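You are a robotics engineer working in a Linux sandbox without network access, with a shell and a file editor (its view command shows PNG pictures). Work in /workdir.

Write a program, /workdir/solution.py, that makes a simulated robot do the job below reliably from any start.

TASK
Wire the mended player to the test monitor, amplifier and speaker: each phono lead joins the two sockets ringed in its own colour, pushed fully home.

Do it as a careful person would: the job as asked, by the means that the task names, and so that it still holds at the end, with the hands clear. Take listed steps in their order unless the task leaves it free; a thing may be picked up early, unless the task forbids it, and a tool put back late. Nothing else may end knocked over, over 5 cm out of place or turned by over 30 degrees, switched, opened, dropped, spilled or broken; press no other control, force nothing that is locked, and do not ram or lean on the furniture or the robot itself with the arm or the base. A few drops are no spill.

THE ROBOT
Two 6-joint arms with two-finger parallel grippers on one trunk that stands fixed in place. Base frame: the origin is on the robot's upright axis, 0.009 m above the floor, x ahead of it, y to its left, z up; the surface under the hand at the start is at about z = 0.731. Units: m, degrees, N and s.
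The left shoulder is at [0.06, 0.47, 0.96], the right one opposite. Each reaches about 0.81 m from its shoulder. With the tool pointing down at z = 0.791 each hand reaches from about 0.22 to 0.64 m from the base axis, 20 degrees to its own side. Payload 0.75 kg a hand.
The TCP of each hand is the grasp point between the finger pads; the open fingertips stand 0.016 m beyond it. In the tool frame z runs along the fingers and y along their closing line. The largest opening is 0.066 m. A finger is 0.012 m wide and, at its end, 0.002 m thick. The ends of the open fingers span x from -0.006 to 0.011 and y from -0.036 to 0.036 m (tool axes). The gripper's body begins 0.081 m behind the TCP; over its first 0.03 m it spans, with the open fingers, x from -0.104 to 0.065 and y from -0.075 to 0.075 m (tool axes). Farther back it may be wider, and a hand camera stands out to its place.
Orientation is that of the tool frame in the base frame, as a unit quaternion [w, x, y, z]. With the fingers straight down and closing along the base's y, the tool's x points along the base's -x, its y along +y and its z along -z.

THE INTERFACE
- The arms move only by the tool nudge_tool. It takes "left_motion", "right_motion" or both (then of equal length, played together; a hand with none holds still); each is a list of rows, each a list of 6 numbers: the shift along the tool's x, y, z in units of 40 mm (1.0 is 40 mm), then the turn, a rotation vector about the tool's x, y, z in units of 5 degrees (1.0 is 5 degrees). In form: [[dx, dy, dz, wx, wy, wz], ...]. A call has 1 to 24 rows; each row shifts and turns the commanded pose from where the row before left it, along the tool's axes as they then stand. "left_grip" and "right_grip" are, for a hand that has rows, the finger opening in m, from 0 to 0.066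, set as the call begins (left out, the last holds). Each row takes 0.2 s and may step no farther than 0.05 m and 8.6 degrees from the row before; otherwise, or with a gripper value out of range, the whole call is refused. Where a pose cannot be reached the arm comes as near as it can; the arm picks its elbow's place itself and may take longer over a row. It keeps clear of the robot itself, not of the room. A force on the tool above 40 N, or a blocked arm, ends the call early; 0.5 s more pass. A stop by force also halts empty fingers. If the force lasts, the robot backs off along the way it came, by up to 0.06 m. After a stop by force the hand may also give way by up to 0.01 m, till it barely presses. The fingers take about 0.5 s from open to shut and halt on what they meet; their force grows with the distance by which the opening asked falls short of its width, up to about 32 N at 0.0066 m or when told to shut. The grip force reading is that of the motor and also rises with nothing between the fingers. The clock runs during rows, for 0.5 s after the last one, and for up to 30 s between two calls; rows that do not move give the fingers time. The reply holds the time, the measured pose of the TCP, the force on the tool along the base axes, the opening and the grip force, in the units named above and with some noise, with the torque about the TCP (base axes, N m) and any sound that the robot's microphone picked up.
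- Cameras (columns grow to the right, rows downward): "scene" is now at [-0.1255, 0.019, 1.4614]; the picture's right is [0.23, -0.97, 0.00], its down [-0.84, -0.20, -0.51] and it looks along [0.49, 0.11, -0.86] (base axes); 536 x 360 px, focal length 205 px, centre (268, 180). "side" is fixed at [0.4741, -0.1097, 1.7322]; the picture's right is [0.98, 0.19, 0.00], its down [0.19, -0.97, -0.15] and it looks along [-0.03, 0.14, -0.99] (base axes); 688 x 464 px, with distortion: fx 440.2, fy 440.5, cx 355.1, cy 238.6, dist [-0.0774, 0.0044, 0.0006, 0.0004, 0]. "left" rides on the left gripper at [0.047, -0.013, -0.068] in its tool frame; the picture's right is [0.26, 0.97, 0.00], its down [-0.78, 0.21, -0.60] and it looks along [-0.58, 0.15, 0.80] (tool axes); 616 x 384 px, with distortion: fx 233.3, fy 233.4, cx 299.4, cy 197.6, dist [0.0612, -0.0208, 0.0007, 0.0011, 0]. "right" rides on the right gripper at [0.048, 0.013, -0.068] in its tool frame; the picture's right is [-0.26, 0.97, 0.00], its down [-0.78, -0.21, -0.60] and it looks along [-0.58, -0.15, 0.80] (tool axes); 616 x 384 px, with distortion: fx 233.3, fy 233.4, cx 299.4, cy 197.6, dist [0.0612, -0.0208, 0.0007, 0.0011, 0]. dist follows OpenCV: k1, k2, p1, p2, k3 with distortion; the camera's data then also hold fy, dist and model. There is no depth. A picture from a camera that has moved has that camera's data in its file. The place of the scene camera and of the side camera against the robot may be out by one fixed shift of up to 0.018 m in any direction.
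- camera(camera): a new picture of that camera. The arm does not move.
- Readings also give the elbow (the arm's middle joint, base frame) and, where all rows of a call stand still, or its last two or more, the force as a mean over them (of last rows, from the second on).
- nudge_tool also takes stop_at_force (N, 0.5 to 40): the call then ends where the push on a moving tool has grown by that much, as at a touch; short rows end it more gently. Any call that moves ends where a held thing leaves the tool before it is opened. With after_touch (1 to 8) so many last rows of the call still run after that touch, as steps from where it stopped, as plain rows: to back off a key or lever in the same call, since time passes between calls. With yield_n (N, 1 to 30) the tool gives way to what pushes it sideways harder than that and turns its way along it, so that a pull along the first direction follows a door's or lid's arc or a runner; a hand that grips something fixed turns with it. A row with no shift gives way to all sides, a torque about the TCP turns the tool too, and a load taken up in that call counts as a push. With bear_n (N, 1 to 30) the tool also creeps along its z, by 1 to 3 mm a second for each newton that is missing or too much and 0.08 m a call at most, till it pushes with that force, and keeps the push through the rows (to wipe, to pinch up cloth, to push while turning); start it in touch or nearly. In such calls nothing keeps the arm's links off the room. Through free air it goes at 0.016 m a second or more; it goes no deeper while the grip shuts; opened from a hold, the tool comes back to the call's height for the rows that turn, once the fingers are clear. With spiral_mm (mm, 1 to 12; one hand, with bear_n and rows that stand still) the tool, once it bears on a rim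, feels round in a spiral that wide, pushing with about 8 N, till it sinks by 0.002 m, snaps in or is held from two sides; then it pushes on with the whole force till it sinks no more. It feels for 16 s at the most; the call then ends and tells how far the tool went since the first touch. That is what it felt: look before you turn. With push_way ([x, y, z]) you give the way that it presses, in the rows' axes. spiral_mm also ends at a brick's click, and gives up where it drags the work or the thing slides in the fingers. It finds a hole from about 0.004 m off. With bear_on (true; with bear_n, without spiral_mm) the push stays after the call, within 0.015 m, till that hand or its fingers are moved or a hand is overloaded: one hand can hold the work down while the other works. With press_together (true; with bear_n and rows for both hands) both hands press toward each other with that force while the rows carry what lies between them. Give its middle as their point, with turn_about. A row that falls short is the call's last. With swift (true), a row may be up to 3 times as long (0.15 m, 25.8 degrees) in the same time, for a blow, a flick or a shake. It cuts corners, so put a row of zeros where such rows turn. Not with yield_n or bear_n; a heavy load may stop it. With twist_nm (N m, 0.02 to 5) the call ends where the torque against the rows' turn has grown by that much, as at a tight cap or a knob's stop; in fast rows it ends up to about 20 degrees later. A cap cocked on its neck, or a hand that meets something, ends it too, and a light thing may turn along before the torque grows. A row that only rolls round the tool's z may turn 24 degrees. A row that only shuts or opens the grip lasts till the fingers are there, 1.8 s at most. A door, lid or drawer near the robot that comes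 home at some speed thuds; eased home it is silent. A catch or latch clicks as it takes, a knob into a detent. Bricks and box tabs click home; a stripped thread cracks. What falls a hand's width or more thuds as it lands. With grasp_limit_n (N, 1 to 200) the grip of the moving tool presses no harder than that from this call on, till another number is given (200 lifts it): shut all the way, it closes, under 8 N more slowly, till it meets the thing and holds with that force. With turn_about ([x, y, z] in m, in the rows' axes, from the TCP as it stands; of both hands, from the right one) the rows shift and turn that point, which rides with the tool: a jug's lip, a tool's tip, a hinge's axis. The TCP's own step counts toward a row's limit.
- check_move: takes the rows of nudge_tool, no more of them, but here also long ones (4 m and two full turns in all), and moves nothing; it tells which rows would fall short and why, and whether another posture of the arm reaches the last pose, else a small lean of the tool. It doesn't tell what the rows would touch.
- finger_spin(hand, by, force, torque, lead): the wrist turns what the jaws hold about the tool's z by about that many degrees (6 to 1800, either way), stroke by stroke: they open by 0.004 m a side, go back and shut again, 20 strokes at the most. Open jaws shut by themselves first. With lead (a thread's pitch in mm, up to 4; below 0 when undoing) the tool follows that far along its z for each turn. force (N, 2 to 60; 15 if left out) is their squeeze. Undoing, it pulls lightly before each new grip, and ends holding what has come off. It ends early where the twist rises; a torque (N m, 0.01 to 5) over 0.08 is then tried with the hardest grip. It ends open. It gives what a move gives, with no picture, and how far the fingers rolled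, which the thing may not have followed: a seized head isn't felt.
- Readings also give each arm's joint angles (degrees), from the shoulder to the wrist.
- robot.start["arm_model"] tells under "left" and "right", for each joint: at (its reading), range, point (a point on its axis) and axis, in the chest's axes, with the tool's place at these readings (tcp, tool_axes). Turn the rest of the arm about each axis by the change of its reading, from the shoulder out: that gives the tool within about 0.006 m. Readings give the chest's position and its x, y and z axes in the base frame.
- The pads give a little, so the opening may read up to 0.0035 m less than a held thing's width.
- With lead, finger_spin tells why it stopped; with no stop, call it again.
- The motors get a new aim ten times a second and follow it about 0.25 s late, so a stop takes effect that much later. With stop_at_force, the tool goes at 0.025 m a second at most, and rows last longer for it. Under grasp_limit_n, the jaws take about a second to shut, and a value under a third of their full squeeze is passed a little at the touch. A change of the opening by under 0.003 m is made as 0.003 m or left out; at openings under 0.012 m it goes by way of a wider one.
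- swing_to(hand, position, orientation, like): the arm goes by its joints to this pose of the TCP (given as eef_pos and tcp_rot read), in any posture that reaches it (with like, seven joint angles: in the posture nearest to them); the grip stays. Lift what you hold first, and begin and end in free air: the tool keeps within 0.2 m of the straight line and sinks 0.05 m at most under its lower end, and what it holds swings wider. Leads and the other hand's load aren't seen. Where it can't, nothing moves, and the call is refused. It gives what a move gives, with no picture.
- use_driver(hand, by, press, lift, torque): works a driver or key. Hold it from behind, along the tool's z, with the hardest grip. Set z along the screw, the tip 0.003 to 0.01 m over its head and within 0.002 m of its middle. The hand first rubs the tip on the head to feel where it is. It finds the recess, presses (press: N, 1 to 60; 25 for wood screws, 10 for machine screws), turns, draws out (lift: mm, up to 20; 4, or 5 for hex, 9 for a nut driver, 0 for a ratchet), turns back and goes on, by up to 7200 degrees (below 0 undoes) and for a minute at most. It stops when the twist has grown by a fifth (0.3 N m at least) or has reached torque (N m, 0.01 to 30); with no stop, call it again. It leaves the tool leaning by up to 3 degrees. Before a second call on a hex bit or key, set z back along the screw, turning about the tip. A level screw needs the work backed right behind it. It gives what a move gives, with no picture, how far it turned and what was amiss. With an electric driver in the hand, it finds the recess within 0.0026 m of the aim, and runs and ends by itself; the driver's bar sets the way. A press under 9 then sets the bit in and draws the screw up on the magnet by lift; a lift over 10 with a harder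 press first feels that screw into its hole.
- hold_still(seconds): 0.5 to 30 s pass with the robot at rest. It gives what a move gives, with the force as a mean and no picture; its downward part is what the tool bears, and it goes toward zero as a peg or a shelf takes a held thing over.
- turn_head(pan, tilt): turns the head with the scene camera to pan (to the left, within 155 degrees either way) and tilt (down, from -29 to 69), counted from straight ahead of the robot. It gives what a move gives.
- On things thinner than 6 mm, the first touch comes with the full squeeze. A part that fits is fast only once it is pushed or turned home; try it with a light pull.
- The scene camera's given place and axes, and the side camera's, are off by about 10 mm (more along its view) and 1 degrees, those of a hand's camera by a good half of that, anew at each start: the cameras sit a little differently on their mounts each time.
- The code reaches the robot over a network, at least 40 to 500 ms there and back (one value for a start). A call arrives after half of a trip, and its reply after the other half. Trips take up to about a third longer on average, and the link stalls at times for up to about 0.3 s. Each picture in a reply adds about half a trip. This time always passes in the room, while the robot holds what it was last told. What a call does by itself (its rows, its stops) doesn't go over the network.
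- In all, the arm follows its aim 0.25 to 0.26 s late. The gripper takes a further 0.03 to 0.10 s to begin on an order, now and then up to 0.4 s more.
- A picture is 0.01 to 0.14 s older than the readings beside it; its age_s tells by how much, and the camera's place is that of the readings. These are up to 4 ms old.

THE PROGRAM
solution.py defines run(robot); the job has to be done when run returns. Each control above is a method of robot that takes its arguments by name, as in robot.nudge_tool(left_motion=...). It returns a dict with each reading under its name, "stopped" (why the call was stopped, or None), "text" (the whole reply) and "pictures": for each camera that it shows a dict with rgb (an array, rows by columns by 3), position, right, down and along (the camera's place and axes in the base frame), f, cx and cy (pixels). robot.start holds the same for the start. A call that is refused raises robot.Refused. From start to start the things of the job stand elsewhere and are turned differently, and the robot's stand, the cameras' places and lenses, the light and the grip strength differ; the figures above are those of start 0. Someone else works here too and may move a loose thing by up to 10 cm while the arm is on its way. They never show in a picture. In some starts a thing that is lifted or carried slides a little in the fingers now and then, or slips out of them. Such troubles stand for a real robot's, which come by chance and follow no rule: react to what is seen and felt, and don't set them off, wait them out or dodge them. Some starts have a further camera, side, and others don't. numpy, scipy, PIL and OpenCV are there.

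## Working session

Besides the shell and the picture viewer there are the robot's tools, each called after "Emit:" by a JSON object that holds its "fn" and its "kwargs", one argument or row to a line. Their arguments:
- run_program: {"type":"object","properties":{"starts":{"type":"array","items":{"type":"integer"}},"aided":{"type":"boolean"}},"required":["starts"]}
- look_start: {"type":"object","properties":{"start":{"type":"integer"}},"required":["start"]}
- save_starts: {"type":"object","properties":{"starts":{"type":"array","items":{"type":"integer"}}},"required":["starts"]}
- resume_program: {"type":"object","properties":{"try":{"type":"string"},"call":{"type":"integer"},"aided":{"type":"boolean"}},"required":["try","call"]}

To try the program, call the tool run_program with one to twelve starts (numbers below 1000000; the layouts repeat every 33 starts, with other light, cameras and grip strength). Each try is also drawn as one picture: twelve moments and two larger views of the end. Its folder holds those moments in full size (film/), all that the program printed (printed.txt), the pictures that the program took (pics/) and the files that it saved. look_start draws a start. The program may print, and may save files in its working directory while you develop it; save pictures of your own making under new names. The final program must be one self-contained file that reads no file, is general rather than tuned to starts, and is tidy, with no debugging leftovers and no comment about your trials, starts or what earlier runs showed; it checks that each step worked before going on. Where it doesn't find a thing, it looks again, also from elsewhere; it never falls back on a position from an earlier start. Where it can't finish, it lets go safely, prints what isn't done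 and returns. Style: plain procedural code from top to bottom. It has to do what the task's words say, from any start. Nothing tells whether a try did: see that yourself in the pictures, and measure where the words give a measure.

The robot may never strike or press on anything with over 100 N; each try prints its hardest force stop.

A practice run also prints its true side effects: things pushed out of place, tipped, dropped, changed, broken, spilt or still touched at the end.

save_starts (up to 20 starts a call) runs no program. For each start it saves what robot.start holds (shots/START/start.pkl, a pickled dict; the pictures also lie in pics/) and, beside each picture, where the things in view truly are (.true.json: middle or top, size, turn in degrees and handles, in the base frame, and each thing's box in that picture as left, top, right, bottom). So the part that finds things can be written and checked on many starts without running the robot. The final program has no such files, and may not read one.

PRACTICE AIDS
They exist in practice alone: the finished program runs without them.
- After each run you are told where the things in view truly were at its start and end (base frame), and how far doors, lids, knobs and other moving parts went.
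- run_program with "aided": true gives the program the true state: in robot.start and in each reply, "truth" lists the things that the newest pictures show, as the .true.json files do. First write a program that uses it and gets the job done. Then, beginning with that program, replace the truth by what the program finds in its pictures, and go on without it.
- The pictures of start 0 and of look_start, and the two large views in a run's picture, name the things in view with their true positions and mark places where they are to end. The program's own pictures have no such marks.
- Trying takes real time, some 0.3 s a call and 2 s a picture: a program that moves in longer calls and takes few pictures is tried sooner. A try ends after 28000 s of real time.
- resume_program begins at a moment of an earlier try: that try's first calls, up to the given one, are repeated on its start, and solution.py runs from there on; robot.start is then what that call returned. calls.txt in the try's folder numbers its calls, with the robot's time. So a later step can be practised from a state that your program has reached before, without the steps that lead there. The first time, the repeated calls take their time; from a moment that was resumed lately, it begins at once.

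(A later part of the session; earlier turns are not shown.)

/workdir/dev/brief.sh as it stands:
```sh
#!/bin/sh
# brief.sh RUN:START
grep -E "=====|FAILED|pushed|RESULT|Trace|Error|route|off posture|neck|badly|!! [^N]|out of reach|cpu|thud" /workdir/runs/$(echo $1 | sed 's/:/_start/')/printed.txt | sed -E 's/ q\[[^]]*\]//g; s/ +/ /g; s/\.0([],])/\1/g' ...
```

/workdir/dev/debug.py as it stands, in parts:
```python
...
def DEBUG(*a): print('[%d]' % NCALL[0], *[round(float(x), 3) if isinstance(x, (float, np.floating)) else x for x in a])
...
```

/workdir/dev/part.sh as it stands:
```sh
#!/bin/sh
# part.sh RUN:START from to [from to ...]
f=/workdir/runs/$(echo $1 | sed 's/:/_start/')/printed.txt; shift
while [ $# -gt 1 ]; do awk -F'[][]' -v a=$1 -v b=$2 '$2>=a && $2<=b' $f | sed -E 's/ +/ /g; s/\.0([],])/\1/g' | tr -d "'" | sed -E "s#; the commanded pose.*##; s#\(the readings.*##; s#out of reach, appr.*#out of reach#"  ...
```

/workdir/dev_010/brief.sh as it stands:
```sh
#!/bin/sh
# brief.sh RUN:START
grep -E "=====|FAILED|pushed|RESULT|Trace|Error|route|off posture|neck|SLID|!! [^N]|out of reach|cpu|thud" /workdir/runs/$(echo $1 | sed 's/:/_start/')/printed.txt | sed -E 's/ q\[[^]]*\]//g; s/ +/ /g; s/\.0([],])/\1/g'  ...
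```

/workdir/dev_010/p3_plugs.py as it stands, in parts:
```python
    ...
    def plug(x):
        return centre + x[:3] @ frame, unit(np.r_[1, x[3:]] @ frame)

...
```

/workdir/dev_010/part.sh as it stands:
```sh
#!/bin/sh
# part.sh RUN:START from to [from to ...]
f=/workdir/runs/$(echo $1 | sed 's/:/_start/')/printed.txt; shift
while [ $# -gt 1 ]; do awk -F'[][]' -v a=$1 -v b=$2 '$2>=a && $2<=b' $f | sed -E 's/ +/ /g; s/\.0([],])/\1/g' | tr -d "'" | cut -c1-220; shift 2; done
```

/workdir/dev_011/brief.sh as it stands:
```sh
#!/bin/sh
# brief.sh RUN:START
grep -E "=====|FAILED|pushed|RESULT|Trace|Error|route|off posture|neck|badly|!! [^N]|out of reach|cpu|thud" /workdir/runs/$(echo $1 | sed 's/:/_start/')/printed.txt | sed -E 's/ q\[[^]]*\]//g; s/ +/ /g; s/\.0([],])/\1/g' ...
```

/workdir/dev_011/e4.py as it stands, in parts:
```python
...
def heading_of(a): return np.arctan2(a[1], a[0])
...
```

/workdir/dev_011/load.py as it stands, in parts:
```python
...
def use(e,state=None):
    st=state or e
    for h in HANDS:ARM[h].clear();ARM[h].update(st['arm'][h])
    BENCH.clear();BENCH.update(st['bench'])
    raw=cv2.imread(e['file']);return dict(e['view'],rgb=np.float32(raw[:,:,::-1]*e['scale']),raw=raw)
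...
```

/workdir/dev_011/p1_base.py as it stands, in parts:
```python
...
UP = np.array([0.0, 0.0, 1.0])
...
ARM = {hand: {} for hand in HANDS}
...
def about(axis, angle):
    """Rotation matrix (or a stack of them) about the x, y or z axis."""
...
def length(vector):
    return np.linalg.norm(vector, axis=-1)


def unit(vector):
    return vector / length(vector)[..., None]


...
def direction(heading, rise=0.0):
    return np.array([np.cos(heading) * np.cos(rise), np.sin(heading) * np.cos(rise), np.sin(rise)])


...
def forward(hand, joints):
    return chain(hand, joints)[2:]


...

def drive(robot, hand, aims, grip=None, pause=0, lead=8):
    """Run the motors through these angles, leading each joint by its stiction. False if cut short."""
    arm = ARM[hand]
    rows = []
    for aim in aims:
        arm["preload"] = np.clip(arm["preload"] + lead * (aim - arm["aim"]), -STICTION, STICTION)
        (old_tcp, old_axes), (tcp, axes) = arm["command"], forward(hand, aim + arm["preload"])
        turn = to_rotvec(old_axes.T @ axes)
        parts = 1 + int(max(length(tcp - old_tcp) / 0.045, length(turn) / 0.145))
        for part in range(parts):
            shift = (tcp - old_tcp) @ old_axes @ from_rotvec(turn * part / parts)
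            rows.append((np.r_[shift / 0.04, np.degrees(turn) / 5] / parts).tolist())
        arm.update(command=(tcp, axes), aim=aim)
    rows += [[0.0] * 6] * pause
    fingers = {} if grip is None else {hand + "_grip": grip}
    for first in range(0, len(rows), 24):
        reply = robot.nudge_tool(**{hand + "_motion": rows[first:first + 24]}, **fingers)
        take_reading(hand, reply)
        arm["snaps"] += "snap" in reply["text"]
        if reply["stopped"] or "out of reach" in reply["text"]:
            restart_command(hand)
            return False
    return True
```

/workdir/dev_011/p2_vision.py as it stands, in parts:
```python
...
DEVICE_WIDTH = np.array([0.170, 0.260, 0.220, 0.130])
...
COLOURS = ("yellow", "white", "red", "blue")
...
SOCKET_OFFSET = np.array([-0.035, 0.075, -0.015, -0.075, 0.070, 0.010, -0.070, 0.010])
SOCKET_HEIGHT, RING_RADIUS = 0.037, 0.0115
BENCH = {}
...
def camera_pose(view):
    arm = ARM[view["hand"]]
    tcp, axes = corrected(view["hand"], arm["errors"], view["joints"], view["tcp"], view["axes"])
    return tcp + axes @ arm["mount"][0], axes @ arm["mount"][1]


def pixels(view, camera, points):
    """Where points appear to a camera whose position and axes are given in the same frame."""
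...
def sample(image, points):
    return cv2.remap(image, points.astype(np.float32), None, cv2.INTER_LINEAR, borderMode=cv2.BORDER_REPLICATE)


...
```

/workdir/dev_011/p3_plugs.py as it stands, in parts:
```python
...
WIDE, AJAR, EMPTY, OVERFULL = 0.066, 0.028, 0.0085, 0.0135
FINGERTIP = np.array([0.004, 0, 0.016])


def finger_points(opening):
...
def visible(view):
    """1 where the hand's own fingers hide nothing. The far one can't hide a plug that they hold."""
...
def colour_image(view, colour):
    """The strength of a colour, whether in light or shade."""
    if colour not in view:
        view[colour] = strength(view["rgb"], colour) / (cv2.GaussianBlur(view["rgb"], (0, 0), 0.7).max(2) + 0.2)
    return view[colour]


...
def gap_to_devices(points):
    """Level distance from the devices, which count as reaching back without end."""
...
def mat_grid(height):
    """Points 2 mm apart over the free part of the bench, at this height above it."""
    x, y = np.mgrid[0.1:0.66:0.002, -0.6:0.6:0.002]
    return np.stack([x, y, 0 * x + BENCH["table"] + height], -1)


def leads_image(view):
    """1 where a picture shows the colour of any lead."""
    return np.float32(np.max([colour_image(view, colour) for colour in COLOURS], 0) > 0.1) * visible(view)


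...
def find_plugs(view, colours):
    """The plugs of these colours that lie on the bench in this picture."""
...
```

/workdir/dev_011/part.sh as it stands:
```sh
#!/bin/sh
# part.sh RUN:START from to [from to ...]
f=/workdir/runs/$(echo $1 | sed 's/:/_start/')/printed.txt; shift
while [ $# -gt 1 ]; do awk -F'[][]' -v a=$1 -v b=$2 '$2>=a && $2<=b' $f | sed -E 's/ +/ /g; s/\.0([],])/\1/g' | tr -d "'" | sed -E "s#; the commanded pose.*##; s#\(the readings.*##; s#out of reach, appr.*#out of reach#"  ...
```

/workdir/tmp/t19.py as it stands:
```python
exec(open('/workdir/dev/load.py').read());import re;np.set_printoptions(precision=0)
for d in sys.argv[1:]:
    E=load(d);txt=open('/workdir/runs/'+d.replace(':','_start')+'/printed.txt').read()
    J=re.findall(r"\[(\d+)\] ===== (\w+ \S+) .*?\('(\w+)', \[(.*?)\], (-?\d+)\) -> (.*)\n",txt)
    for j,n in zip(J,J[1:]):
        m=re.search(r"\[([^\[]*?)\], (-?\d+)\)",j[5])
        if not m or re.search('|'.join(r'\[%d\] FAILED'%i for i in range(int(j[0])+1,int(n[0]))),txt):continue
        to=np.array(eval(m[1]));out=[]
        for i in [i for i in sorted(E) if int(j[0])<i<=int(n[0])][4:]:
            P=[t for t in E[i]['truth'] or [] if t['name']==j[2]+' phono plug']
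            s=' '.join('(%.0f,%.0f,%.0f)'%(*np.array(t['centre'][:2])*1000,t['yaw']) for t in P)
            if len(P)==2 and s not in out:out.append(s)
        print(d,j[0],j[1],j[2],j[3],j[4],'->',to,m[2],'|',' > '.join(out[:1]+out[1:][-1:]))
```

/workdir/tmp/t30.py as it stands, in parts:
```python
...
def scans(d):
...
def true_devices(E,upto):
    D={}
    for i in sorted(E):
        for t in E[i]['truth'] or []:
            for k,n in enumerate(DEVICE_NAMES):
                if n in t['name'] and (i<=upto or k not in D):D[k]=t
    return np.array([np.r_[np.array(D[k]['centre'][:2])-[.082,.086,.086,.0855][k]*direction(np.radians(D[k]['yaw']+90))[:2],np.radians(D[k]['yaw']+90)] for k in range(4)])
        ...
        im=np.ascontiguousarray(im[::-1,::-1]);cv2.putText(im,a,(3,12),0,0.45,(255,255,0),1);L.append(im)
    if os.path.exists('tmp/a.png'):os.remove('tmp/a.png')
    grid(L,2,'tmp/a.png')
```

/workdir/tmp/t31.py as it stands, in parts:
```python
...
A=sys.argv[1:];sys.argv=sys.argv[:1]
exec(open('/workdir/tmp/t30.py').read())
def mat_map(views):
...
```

```bash
cd /workdir && python3 tmp/t19.py 011:1 011:2 011:3 011:5 011:9; for s in 1 5; do sh dev/brief.sh 011:$s 110 | grep -v pushed; done
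```

```text
011:1 95 left 0/0/0 white 416.0, 122.0 -54 -> [320.  77.] 30 | (367,77,72) (320,57,-151)
011:1 189 right 43/180/0 white 369.0, 93.0 -82 -> [ 416. -253.] -90 | (421,-244,23) (320,34,-178)
011:1 549 left 0/0/0 white 383.0, 146.0 -65 -> [324.  59.] 30 | (500,68,-87) (303,72,75)
011:1 574 left 15/180/0 white 300.0, 68.0 -19 -> [324.  59.] 30 | (500,68,-87) (307,69,78)
011:1 604 left 15/0/0 white 304.0, 73.0 -38 -> [330.  -1.] 0 | (500,68,-87) (332,8,86)
011:2 46 left 30/160/-10 white 451.0, 124.0 -104 -> [399. -28.] 90 | (407,133,166) (438,127,135)
011:2 73 right 43/180/0 white 440.0, 129.0 -125 -> [ 370. -267.] -90 | (356,120,-101) (372,-266,154)
011:3 98 left 0/0/0 white 419.0, 110.0 -75 -> [374.  29.] 30 | (380,84,49) (377,24,87)
011:3 306 right 43/180/0 white 399.0, 43.0 -99 -> [287. 103.] -90 | (393,79,-137) (291,61,-70)
011:3 487 left 0/180/0 white 327.0, 82.0 -171 -> [334.  45.] 90 | (459,99,-91) (331,48,-120)
011:5 583 right 43/200/0 blue 569.0, -356.0 154 -> [ 380. -239.] 90 | (388,-234,8) (573,-241,97)
011:5 756 right 43/160/0 red 549.0, -143.0 -180 -> [ 406. -277.] 90 | (549,-156,83) (401,-275,-1)
011:9 40 right 0/0/-10 red 415.0, -102.0 102 -> [ 322. -115.] 90 | (368,-114,11) (318,-114,25)
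011:9 631 right 43/55/0 blue 198.0, -65.0 99 -> [ 305. -136.] 90 | (315,-119,39) (471,-326,-80)
[40] ===== right 35/0/0 c0.0 (red, [385, -61], 87) -> right 35/None/12 c1.2 3
[95] ===== left 0/0/0 c0.0 (white, [416, 122], -54) -> left 0/0/0 c0.0 (white, [320, 77], 30)
[121] ===== left 43/0/0 c0.0 (yellow, [355, 24], -78) -> left 43/None/0 c0.7 1
[189] ===== right 43/180/0 c0.8 (white, [369, 93], -82) -> right 43/180/0 c0.0 (white, [416, -253], -90)
[211] ===== right 35/0/0 c0.0 (white, [417, -245], -79) -> right 35/None/24 c1.9 2
[302] ===== right 43/0/0 c0.0 (blue, [297, -140], 91) -> right 43/None/0 c0.9 7
[358] ===== right 35/0/0 c0.0 (red, [341, -58], 87) -> right 35/None/0 c0.6 5
[411] ===== right 43/0/0 c0.0 (blue, [340, -141], 94) -> right 43/None/0 c0.8 6
[468] ===== left 43/0/0 c0.0 (yellow, [303, 6], -103) -> left 43/None/0 c0.7 0
[521] neck 1.7
[539] neck 1.9
[549] ===== left 0/0/0 c0.0 (white, [383, 146], -65) -> left 0/0/0 c0.0 (white, [324, 59], 30)
[574] ===== left 15/180/0 c0.0 (white, [300, 68], -19) -> left 15/180/0 c0.0 (white, [324, 59], 30)
[594] ===== right 27/15/0 c1.7 (white, [304, 64], -14) -> right 27/None/0 c0.9 4
[598] FAILED pick
[604] ===== left 15/0/0 c0.0 (white, [304, 73], -38) -> left 15/0/0 c0.0 (white, [330, -1], 0)
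[630] ===== right 35/0/0 c0.1 (white, [329, 2], -6) -> right 35/None/0 c0.6 4
[702] RESULT {3: home, 1: home, 2: home, 7: home, 5: home, 6: home, 0: home, 4: home}
[702] cpu 95.497
[63] ===== left 35/0/0 c0.5 (white, [503, -10], -58) -> left 35/None/-12 c2.3 2
[145] ===== right 35/30/0 c2.1 (white, [465, -32], -57) -> right 35/None/0 c0.6 4
[226] ===== right 35/0/0 c0.0 (red, [490, -192], 95) -> right 35/None/0 c0.6 5
[298] ===== left 43/0/0 c0.0 (yellow, [355, 40], -77) -> left 43/None/0 c0.7 1
[369] ===== left 43/0/0 c0.0 (yellow, [307, 31], -79) -> left 43/None/0 c0.7 0
[439] ===== right 35/30/0 c0.7 (blue, [302, -45], 60) -> right 35/None/0 c0.8 6
[504] ===== right 43/15/0 c0.2 (blue, [265, -24], 100) -> right 43/None/24 c1.3 7
[583] ===== right 43/200/0 c0.4 (blue, [569, -356], 154) -> right 43/180/0 c0.1 (blue, [380, -239], 90)
[628] ===== right 43/0/0 c0.1 (blue, [393, -234], -83) -> right 43/None/-12 c1.1 7
[629] !! None ["right hand out of reach, approached as far as the arm can: row 15 (row 15: the arm cant take t
[720] ===== right 43/30/0 c2.9 (red, [531, -189], -58) -> right 43/None/12 c1.7 3
[723] FAILED pick
[729] ===== right 43/-30/0 c1.6 (red, [535, -188], 92) -> right 43/None/12 c1.7 3
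[747] !! stopped in row 6 (right hand): the force on the tool passed its limit at 40 N (the readings are from 
[747] FAILED push
[748] !! stopped in row 7 (right hand): the arm was blocked; the commanded pose is now the measured one [stopp
[756] ===== right 43/160/0 c2.5 (red, [549, -143], -180) -> right 43/180/0 c0.0 (red, [406, -277], 90)
[787] ===== right 35/0/0 c0.0 (red, [406, -275], -92) -> right 35/None/24 c1.7 3
[861] RESULT {2: home, 4: home, 5: home, 1: home, 0: home, 6: home, 7: home, 3: home}
[861] cpu 73.798
```

```bash
cd /workdir && sh dev/part.sh 011:5 504 585 628 700; cat tmp/t18.py; for s in 1 2 3 4 5 6 7 9; do grep pushed runs/011_start$s/printed.txt | grep -v home | sed "s/^/$s /"; done; cat runs/011_start*/printed.txt | grep -c pushed
```

```text
[504] scan 1 of 2 b(265,-24,100)
[504] ===== right 43/15/0 c0.2 q[ 50 41 105 -106 -40 53] (blue, [265, -24], 100) -> right 43/None/24 c1.3 q[ 5 35 113 -55 -22 69] 7
[507] look 1 [ 0.9 -2.5 0.2] 6.364 [-0.1 -0. -1.4] 1.0 1.0 -0.296
[509] look 1 [-0.1 -0. 0.1] 6.451 [-0.2 -0. 1. ] 0.938 0.922 -0.491
[513] look 0 [ 0. -0.1 0.1] 6.6 [0.2 0. 0.6] 0.875 0.906 -0.687
[514] shut 11.1 [-5. -4.3 3.6] [ 0.1 -0.8 -0.4]
[516] held [-0.7 0.2 0.2] [-1.2 0.7 -1.3] 0.85 -0.558 1
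[519] ring [-1.5 -0.6 0.3] 48 2
[521] held [0.2 0.1 0.3] [-0.4 0.9 -0.5] 0.85 -0.174 1
[528] ring [ 0.1 0.1 -0.6] 0
[551] pushed 18 -8.101 5.652 [-2.2 -0.3 -2.8] stuck
[583] scan 1 of 2 b(569,-356,154)
[583] ===== right 43/200/0 c0.4 q[ 19 39 110 -116 19 136] (blue, [569, -356], 154) -> right 43/180/0 c0.1 q[ 49 51 82 -27 84 151] (blue, [380, -239], 90)
[628] scan 1 of 2 b(393,-234,-83)
[628] ===== right 43/0/0 c0.1 q[ 50 51 81 150 -82 -33] (blue, [393, -234], -83) -> right 43/None/-12 c1.1 q[ 19 34 110 75 -19 -71] 7
[629] !! None ["right hand out of reach
[632] look 1 [ 0.7 0.6 -0.1] 6.067 [-0.3 -0. -0.9] 1.0 1.0 0.15
[634] look 1 [-0.1 0.2 0.1] 6.175 [-0. -0. 0.3] 1.0 1.0 0.067
[638] look 0 [ 0. -0. 0.1] 6.241 [0.1 0. 0.8] 0.75 0.906 -0.089
[639] shut 10.8 [0.5 0.5 2.1] [-0.2 0.2 -0.4]
[641] held [-0. -0.1 0.1] [-0.5 0.1 -0.6] 0.85 0.049 1
[643] ring [-1.5 -0.1 0.3] 48 2
[645] held [ 0. -0. -0.1] [ 0.1 -0.1 0.1] 1.0 0.323 1
[647] ring [-0.4 -0.1 -0.4] 0
[665] !! None [heard: snap]
[667] pushed 16 1.836 14.04 [-11.2 1.3 -0.9] home
[671] socket 7 [-1.2 0.6 0.4] 28 proud 0.675 0.531 TRUE [ 1.2 1.7 -0.5] tilt 91
[698] scan 0 of 1 
[700] socket 7 [ 1.6 -0.7 0.4] 29 proud 0.205 0.781 TRUE [ 1.2 1.7 -0.5] tilt 91
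[700] check 7 -50 home
exec(open('/workdir/dev/load.py').read());exec(open('/workdir/dev/cases.py').read());np.set_printoptions(precision=1)
for d,lean,s,V,g in cases(sys.argv[1:]):
    D=np.array([e['depth']-.011 for e in g])*1000;Z=np.array([e['aside'][2] for e in g])*1000;S=[e['snapped'] for e in g]
    k=S.index(True) if any(S) else int(np.argmax(np.diff(D)))+1
    print(d,g[0]['call'],s,'OK' if any(S) else 'no',' '.join('%.0f/%.0f/%.0fN'%(D[i],Z[i],g[i]['est']) for i in range(max(k-4,0),min(k+2,len(g)))))
1 [511]  pushed 21 -6.012 4.891 [-4.1 -3.5 -0.5] stuck
3 [477]  pushed 23 -6.166 4.613 [ 1.1 -8.4 -1.7] stuck
3 [608]  pushed 8 -7.776 4.486 [-0.4 -6.7  0. ] missed
3 [666]  pushed 30 29.691 8.192 [-3.  -9.3 -0.1] stuck
5 [551]  pushed 18 -8.101 5.652 [-2.2 -0.3 -2.8] stuck
6 [251]  pushed 33 6.673 11.058 [-0.5  1.   3.2] missed
6 [1022]  pushed 21 -6.603 5.01 [-6.2 -1.7 -1.9] stuck
7 [832]  pushed 21 -4.4 5.729 [-9.3 -1.   6.3] stuck
9 [581]  pushed 27 -8.224 4.529 [-0.1 -8.4 -1.5] stuck
9 [607]  pushed 13 -8.338 4.505 [ -0.8 -10.7  -4.6] missed
67
```

```bash
cd /workdir && python3 - <<'E'
import re
def sub(f,a,b,n=1):
    s=open(f).read(); assert s.count(a)>=1,(f,a); assert n==0 or s.count(a)==n,(f,a,s.count(a)); open(f,'w').write(s.replace(a,b))
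open('/workdir/dev/ed.py','w').write('''def sub(f,a,b,n=1):
    f='/workdir/dev/'+f;import glob;f=glob.glob(f+'*')[0]
    s=open(f).read(); assert s.count(a)>=1,(f,a); assert n==0 or s.count(a)==n,(f,a,s.count(a)); open(f,'w').write(s.replace(a,b))
def redef(f,name,new):
    import glob,re;f=glob.glob('/workdir/dev/'+f+'*')[0];s=open(f).read()
    m=re.search(r'^def %s\\(.*?(?=^\\n\\n\\S|\\Z)'%name,s,re.S|re.M);assert m,name
    open(f,'w').write(s[:m.start()]+new.strip('\\n')+'\\n'+s[m.end():])
''')
E
python3 - <<'E'
exec(open('/workdir/dev/ed.py').read())
sub('p1','''def drive(robot''','''def lag(hand):
    """How far the TCP trails its aim; the soft arm shows any pull on it this way."""
    return forward(hand, ARM[hand]["aim"])[0] - forward(hand, ARM[hand]["joints"])[0]


def drive(robot''')
redef('p3','leads_image','''
def thin_image(view, colour, size=41):
    """The strength of a colour in things that are less than so many pixels wide."""
    return cv2.morphologyEx(colour_image(view, colour).clip(0), cv2.MORPH_TOPHAT, np.ones((size, size)))


def leads_image(view):
    """1 where a picture shows any lead."""
    if "leads" not in view:
        view["leads"] = np.float32(np.max([thin_image(view, colour) for colour in COLOURS], 0) > 0.1) * visible(view)
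    return view["leads"]
''')
s=open('/workdir/dev/p3_plugs.py').read()
s+='''

# ------------------------------------------------------ the bench from above

def top_view(views):
    """Several pictures blended into one of the mat, with a pixel for each point of its grid."""
    grid, total, weights = mat_grid(0.003), 0, 1e-6
    for view in views:
        camera = camera_pose(view)
        spots, steepness = pixels(view, camera, grid), unit(camera[0] - grid)[..., 2]
        weight = (sample(visible(view), spots) * (steepness > 0.3) * steepness ** 4)[..., None]
        total, weights = total + weight * sample(view["rgb"], spots), weights + weight
    return dict(rgb=np.float32(total / weights))


def sample_top(image, points):
    return sample(image, (points[..., 1::-1] - MAT_CORNER[::-1]) / MAT_STEP)


def follow_devices(top):
    """Note where a device has been shifted or turned, from the line where its front meets the green mat."""
    red, green, _ = cv2.split(top["rgb"])
    mat = np.where(green > 0.01, (10 * (green - red) / (green + red + 0.1)).clip(0, 1), np.nan)
    shifts, turns = np.mgrid[-0.11:0.03:0.001, -0.35:0.351:0.0175].reshape(2, -1)
    for device, width in zip(BENCH["devices"], DEVICE_WIDTH):
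        poses = device + np.outer(shifts, direction(device[2])) + np.outer(turns, UP)
        along = np.outer(np.linspace(-0.42, 0.42, 30), [0, width, 0])
        lines = np.array([sample_top(mat, poses[:, None] + (along + [RING_PROUD + depth, 0, 0]) @ about("z", -poses[:, 2]))
                          for depth in (-0.006, -0.002, 0.002, 0.006, 0.012, 0.02)])
        scores = np.nansum(lines[:2].mean(0) - lines[2:].max(0), 1) / len(along)
        best = scores.argmax()
        if scores[best] > 0.35 and abs(shifts[best]) + abs(turns[best]) * width / 2 > 0.006:
            DEBUG("device", width, shifts[best] * 1000, turns[best] * 57.3, scores[best])
            device[:] = poses[best]


def cord_entry(top, plug):
    """Follow a plug's cord. If it runs under a device, gives that place and the length of lead up to it."""
    image = thin_image(top, plug["colour"], 9).clip(0, 0.3)
    point, heading = plug["centre"] - 0.03 * plug["axis"], heading_of(-plug["axis"])
    turns, unseen = np.radians(np.arange(-30, 31, 5)), 0
    for run in np.arange(0.03, 0.3, 0.005):
        if gap_to_devices(point) < 0.001:
            return point, run
        ahead = point + np.outer([0.004, 0.008, 0.012], [1, 0, 0]) @ about("z", -heading - turns)
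        scores = sample_top(image, ahead).mean(1) * (1 - 0.3 * turns ** 2)
        unseen = 0 if scores.max() > 0.04 else unseen + 1
        if unseen > 3:
            break
        heading += 0 if unseen else turns[scores.argmax()]
        point = point + 0.005 * direction(heading); TRACE.append(point)
    return None
'''
open('/workdir/dev/p3_plugs.py','w').write(s)
sub('p3','''    """Points 2 mm apart over the free part of the bench, at this height above it."""
    x, y = np.mgrid[0.1:0.66:0.002, -0.6:0.6:0.002]
''','''    """Points over the free part of the bench, at this height above it."""
    x, y = MAT_CORNER[:, None, None] + MAT_STEP * np.mgrid[:280, :600]
''')
sub('p3','''FINGERTIP = np.array([0.004, 0, 0.016])
''','''FINGERTIP = np.array([0.004, 0, 0.016])
MAT_CORNER, MAT_STEP = np.array([0.1, -0.6]), 0.002
''')
sub('p2','SOCKET_HEIGHT, RING_RADIUS = 0.037, 0.0115','SOCKET_HEIGHT, RING_RADIUS, RING_PROUD = 0.037, 0.0115, 0.0025')
E
cat > tmp/t33.py <<'E'
import sys
A=sys.argv[1:];sys.argv=sys.argv[:1]
exec(open('/workdir/tmp/t30.py').read())
L=[]
for a in A:
    d,n=a.rsplit(':',1);E,S=scans(d);ids=S[int(n)];TRACE=[]
    V=[use(E[i],E[ids[-1]]) for i in ids];top=top_view(V);P=[]
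    for p in sorted([p for v in V for p in find_plugs(v,COLOURS)],key=lambda p:p['doubt']):
        if all(length(p['centre']-q['centre'])>.014 for q in P):P.append(p)
    im=np.uint8((top['rgb'][...,::-1]*110).clip(0,255)).copy()
    px=lambda p:(int(round((p[1]+.6)/.002)),int(round((p[0]-.1)/.002)))
    for p in P:
        e=cord_entry(top,p)
        if e:cv2.circle(im,px(e[0]),5,(255,0,255),1);print(a,p['colour'],e[1].round(2),end='; ')
    for p in TRACE:im[px(p)[::-1]]=0
    im=np.ascontiguousarray(im[:250,70:-70][::-1,::-1]);cv2.putText(im,a,(3,12),0,0.45,(255,255,0),1);L.append(im)
if os.path.exists('tmp/a.png'):os.remove('tmp/a.png')
grid(L,3,'tmp/a.png')
E
cat > tmp/t34.py <<'E'
import sys
A=sys.argv[1:];sys.argv=sys.argv[:1]
exec(open('/workdir/tmp/t30.py').read());np.set_printoptions(precision=0)
for d in A:
    E,S=scans(d);worst=0;cur=None;prev=None
    for n,ids in enumerate(S):
        V=[use(E[i],E[ids[-1]]) for i in ids];top=top_view(V);T=true_devices(E,ids[-1])
        if n==0:B0=BENCH['devices'].copy();T0=T.copy()
        old=BENCH['devices'].copy();BENCH['devices']=old.copy();t0=time.time();follow_devices(top);dt=time.time()-t0
        for k in range(4):
            t=T[k]-T0[k]+B0[k];t[2]=T[k,2]-T0[1,2]+B0[1,2]
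            err=lambda p:np.array([(p-t)[:2]@direction(t[2])[:2]*1000,(p-t)[2]*57.3])
            e0,e1=err(old[k]),err(BENCH['devices'][k])
            if abs(e1).max()>4.5:print(d,n,len(ids),k,e0,e1,end=' | ')
    print('dt %.2f'%dt)
E
python3 tmp/t33.py 011:{1,2,3,4,5,6,7,9}:0 012:{11,21,31}:0 010:0:0; echo; python3 tmp/t34.py 011:{1,2,3,4,5,7,9}
```

```text
011:2:0 white 0.28; 011:2:0 white 0.21; 011:4:0 red 0.26; 011:4:0 white 0.15; 011:4:0 white 0.08; 011:4:0 red 0.18; 011:6:0 white 0.18; 011:6:0 white 0.25; 011:7:0 white 0.14; 011:7:0 white 0.08; 012:11:0 yellow 0.2; 012:11:0 yellow 0.1; 012:21:0 red 0.22; 012:21:0 red 0.14; 012:31:0 red 0.12; 012:31:0 red 0.22; 
dt 0.07
dt 0.09
dt 0.08
dt 0.09
011:5 12 2 2 [10.  5.] [10.  5.] | dt 0.09
dt 0.08
dt 0.08
```

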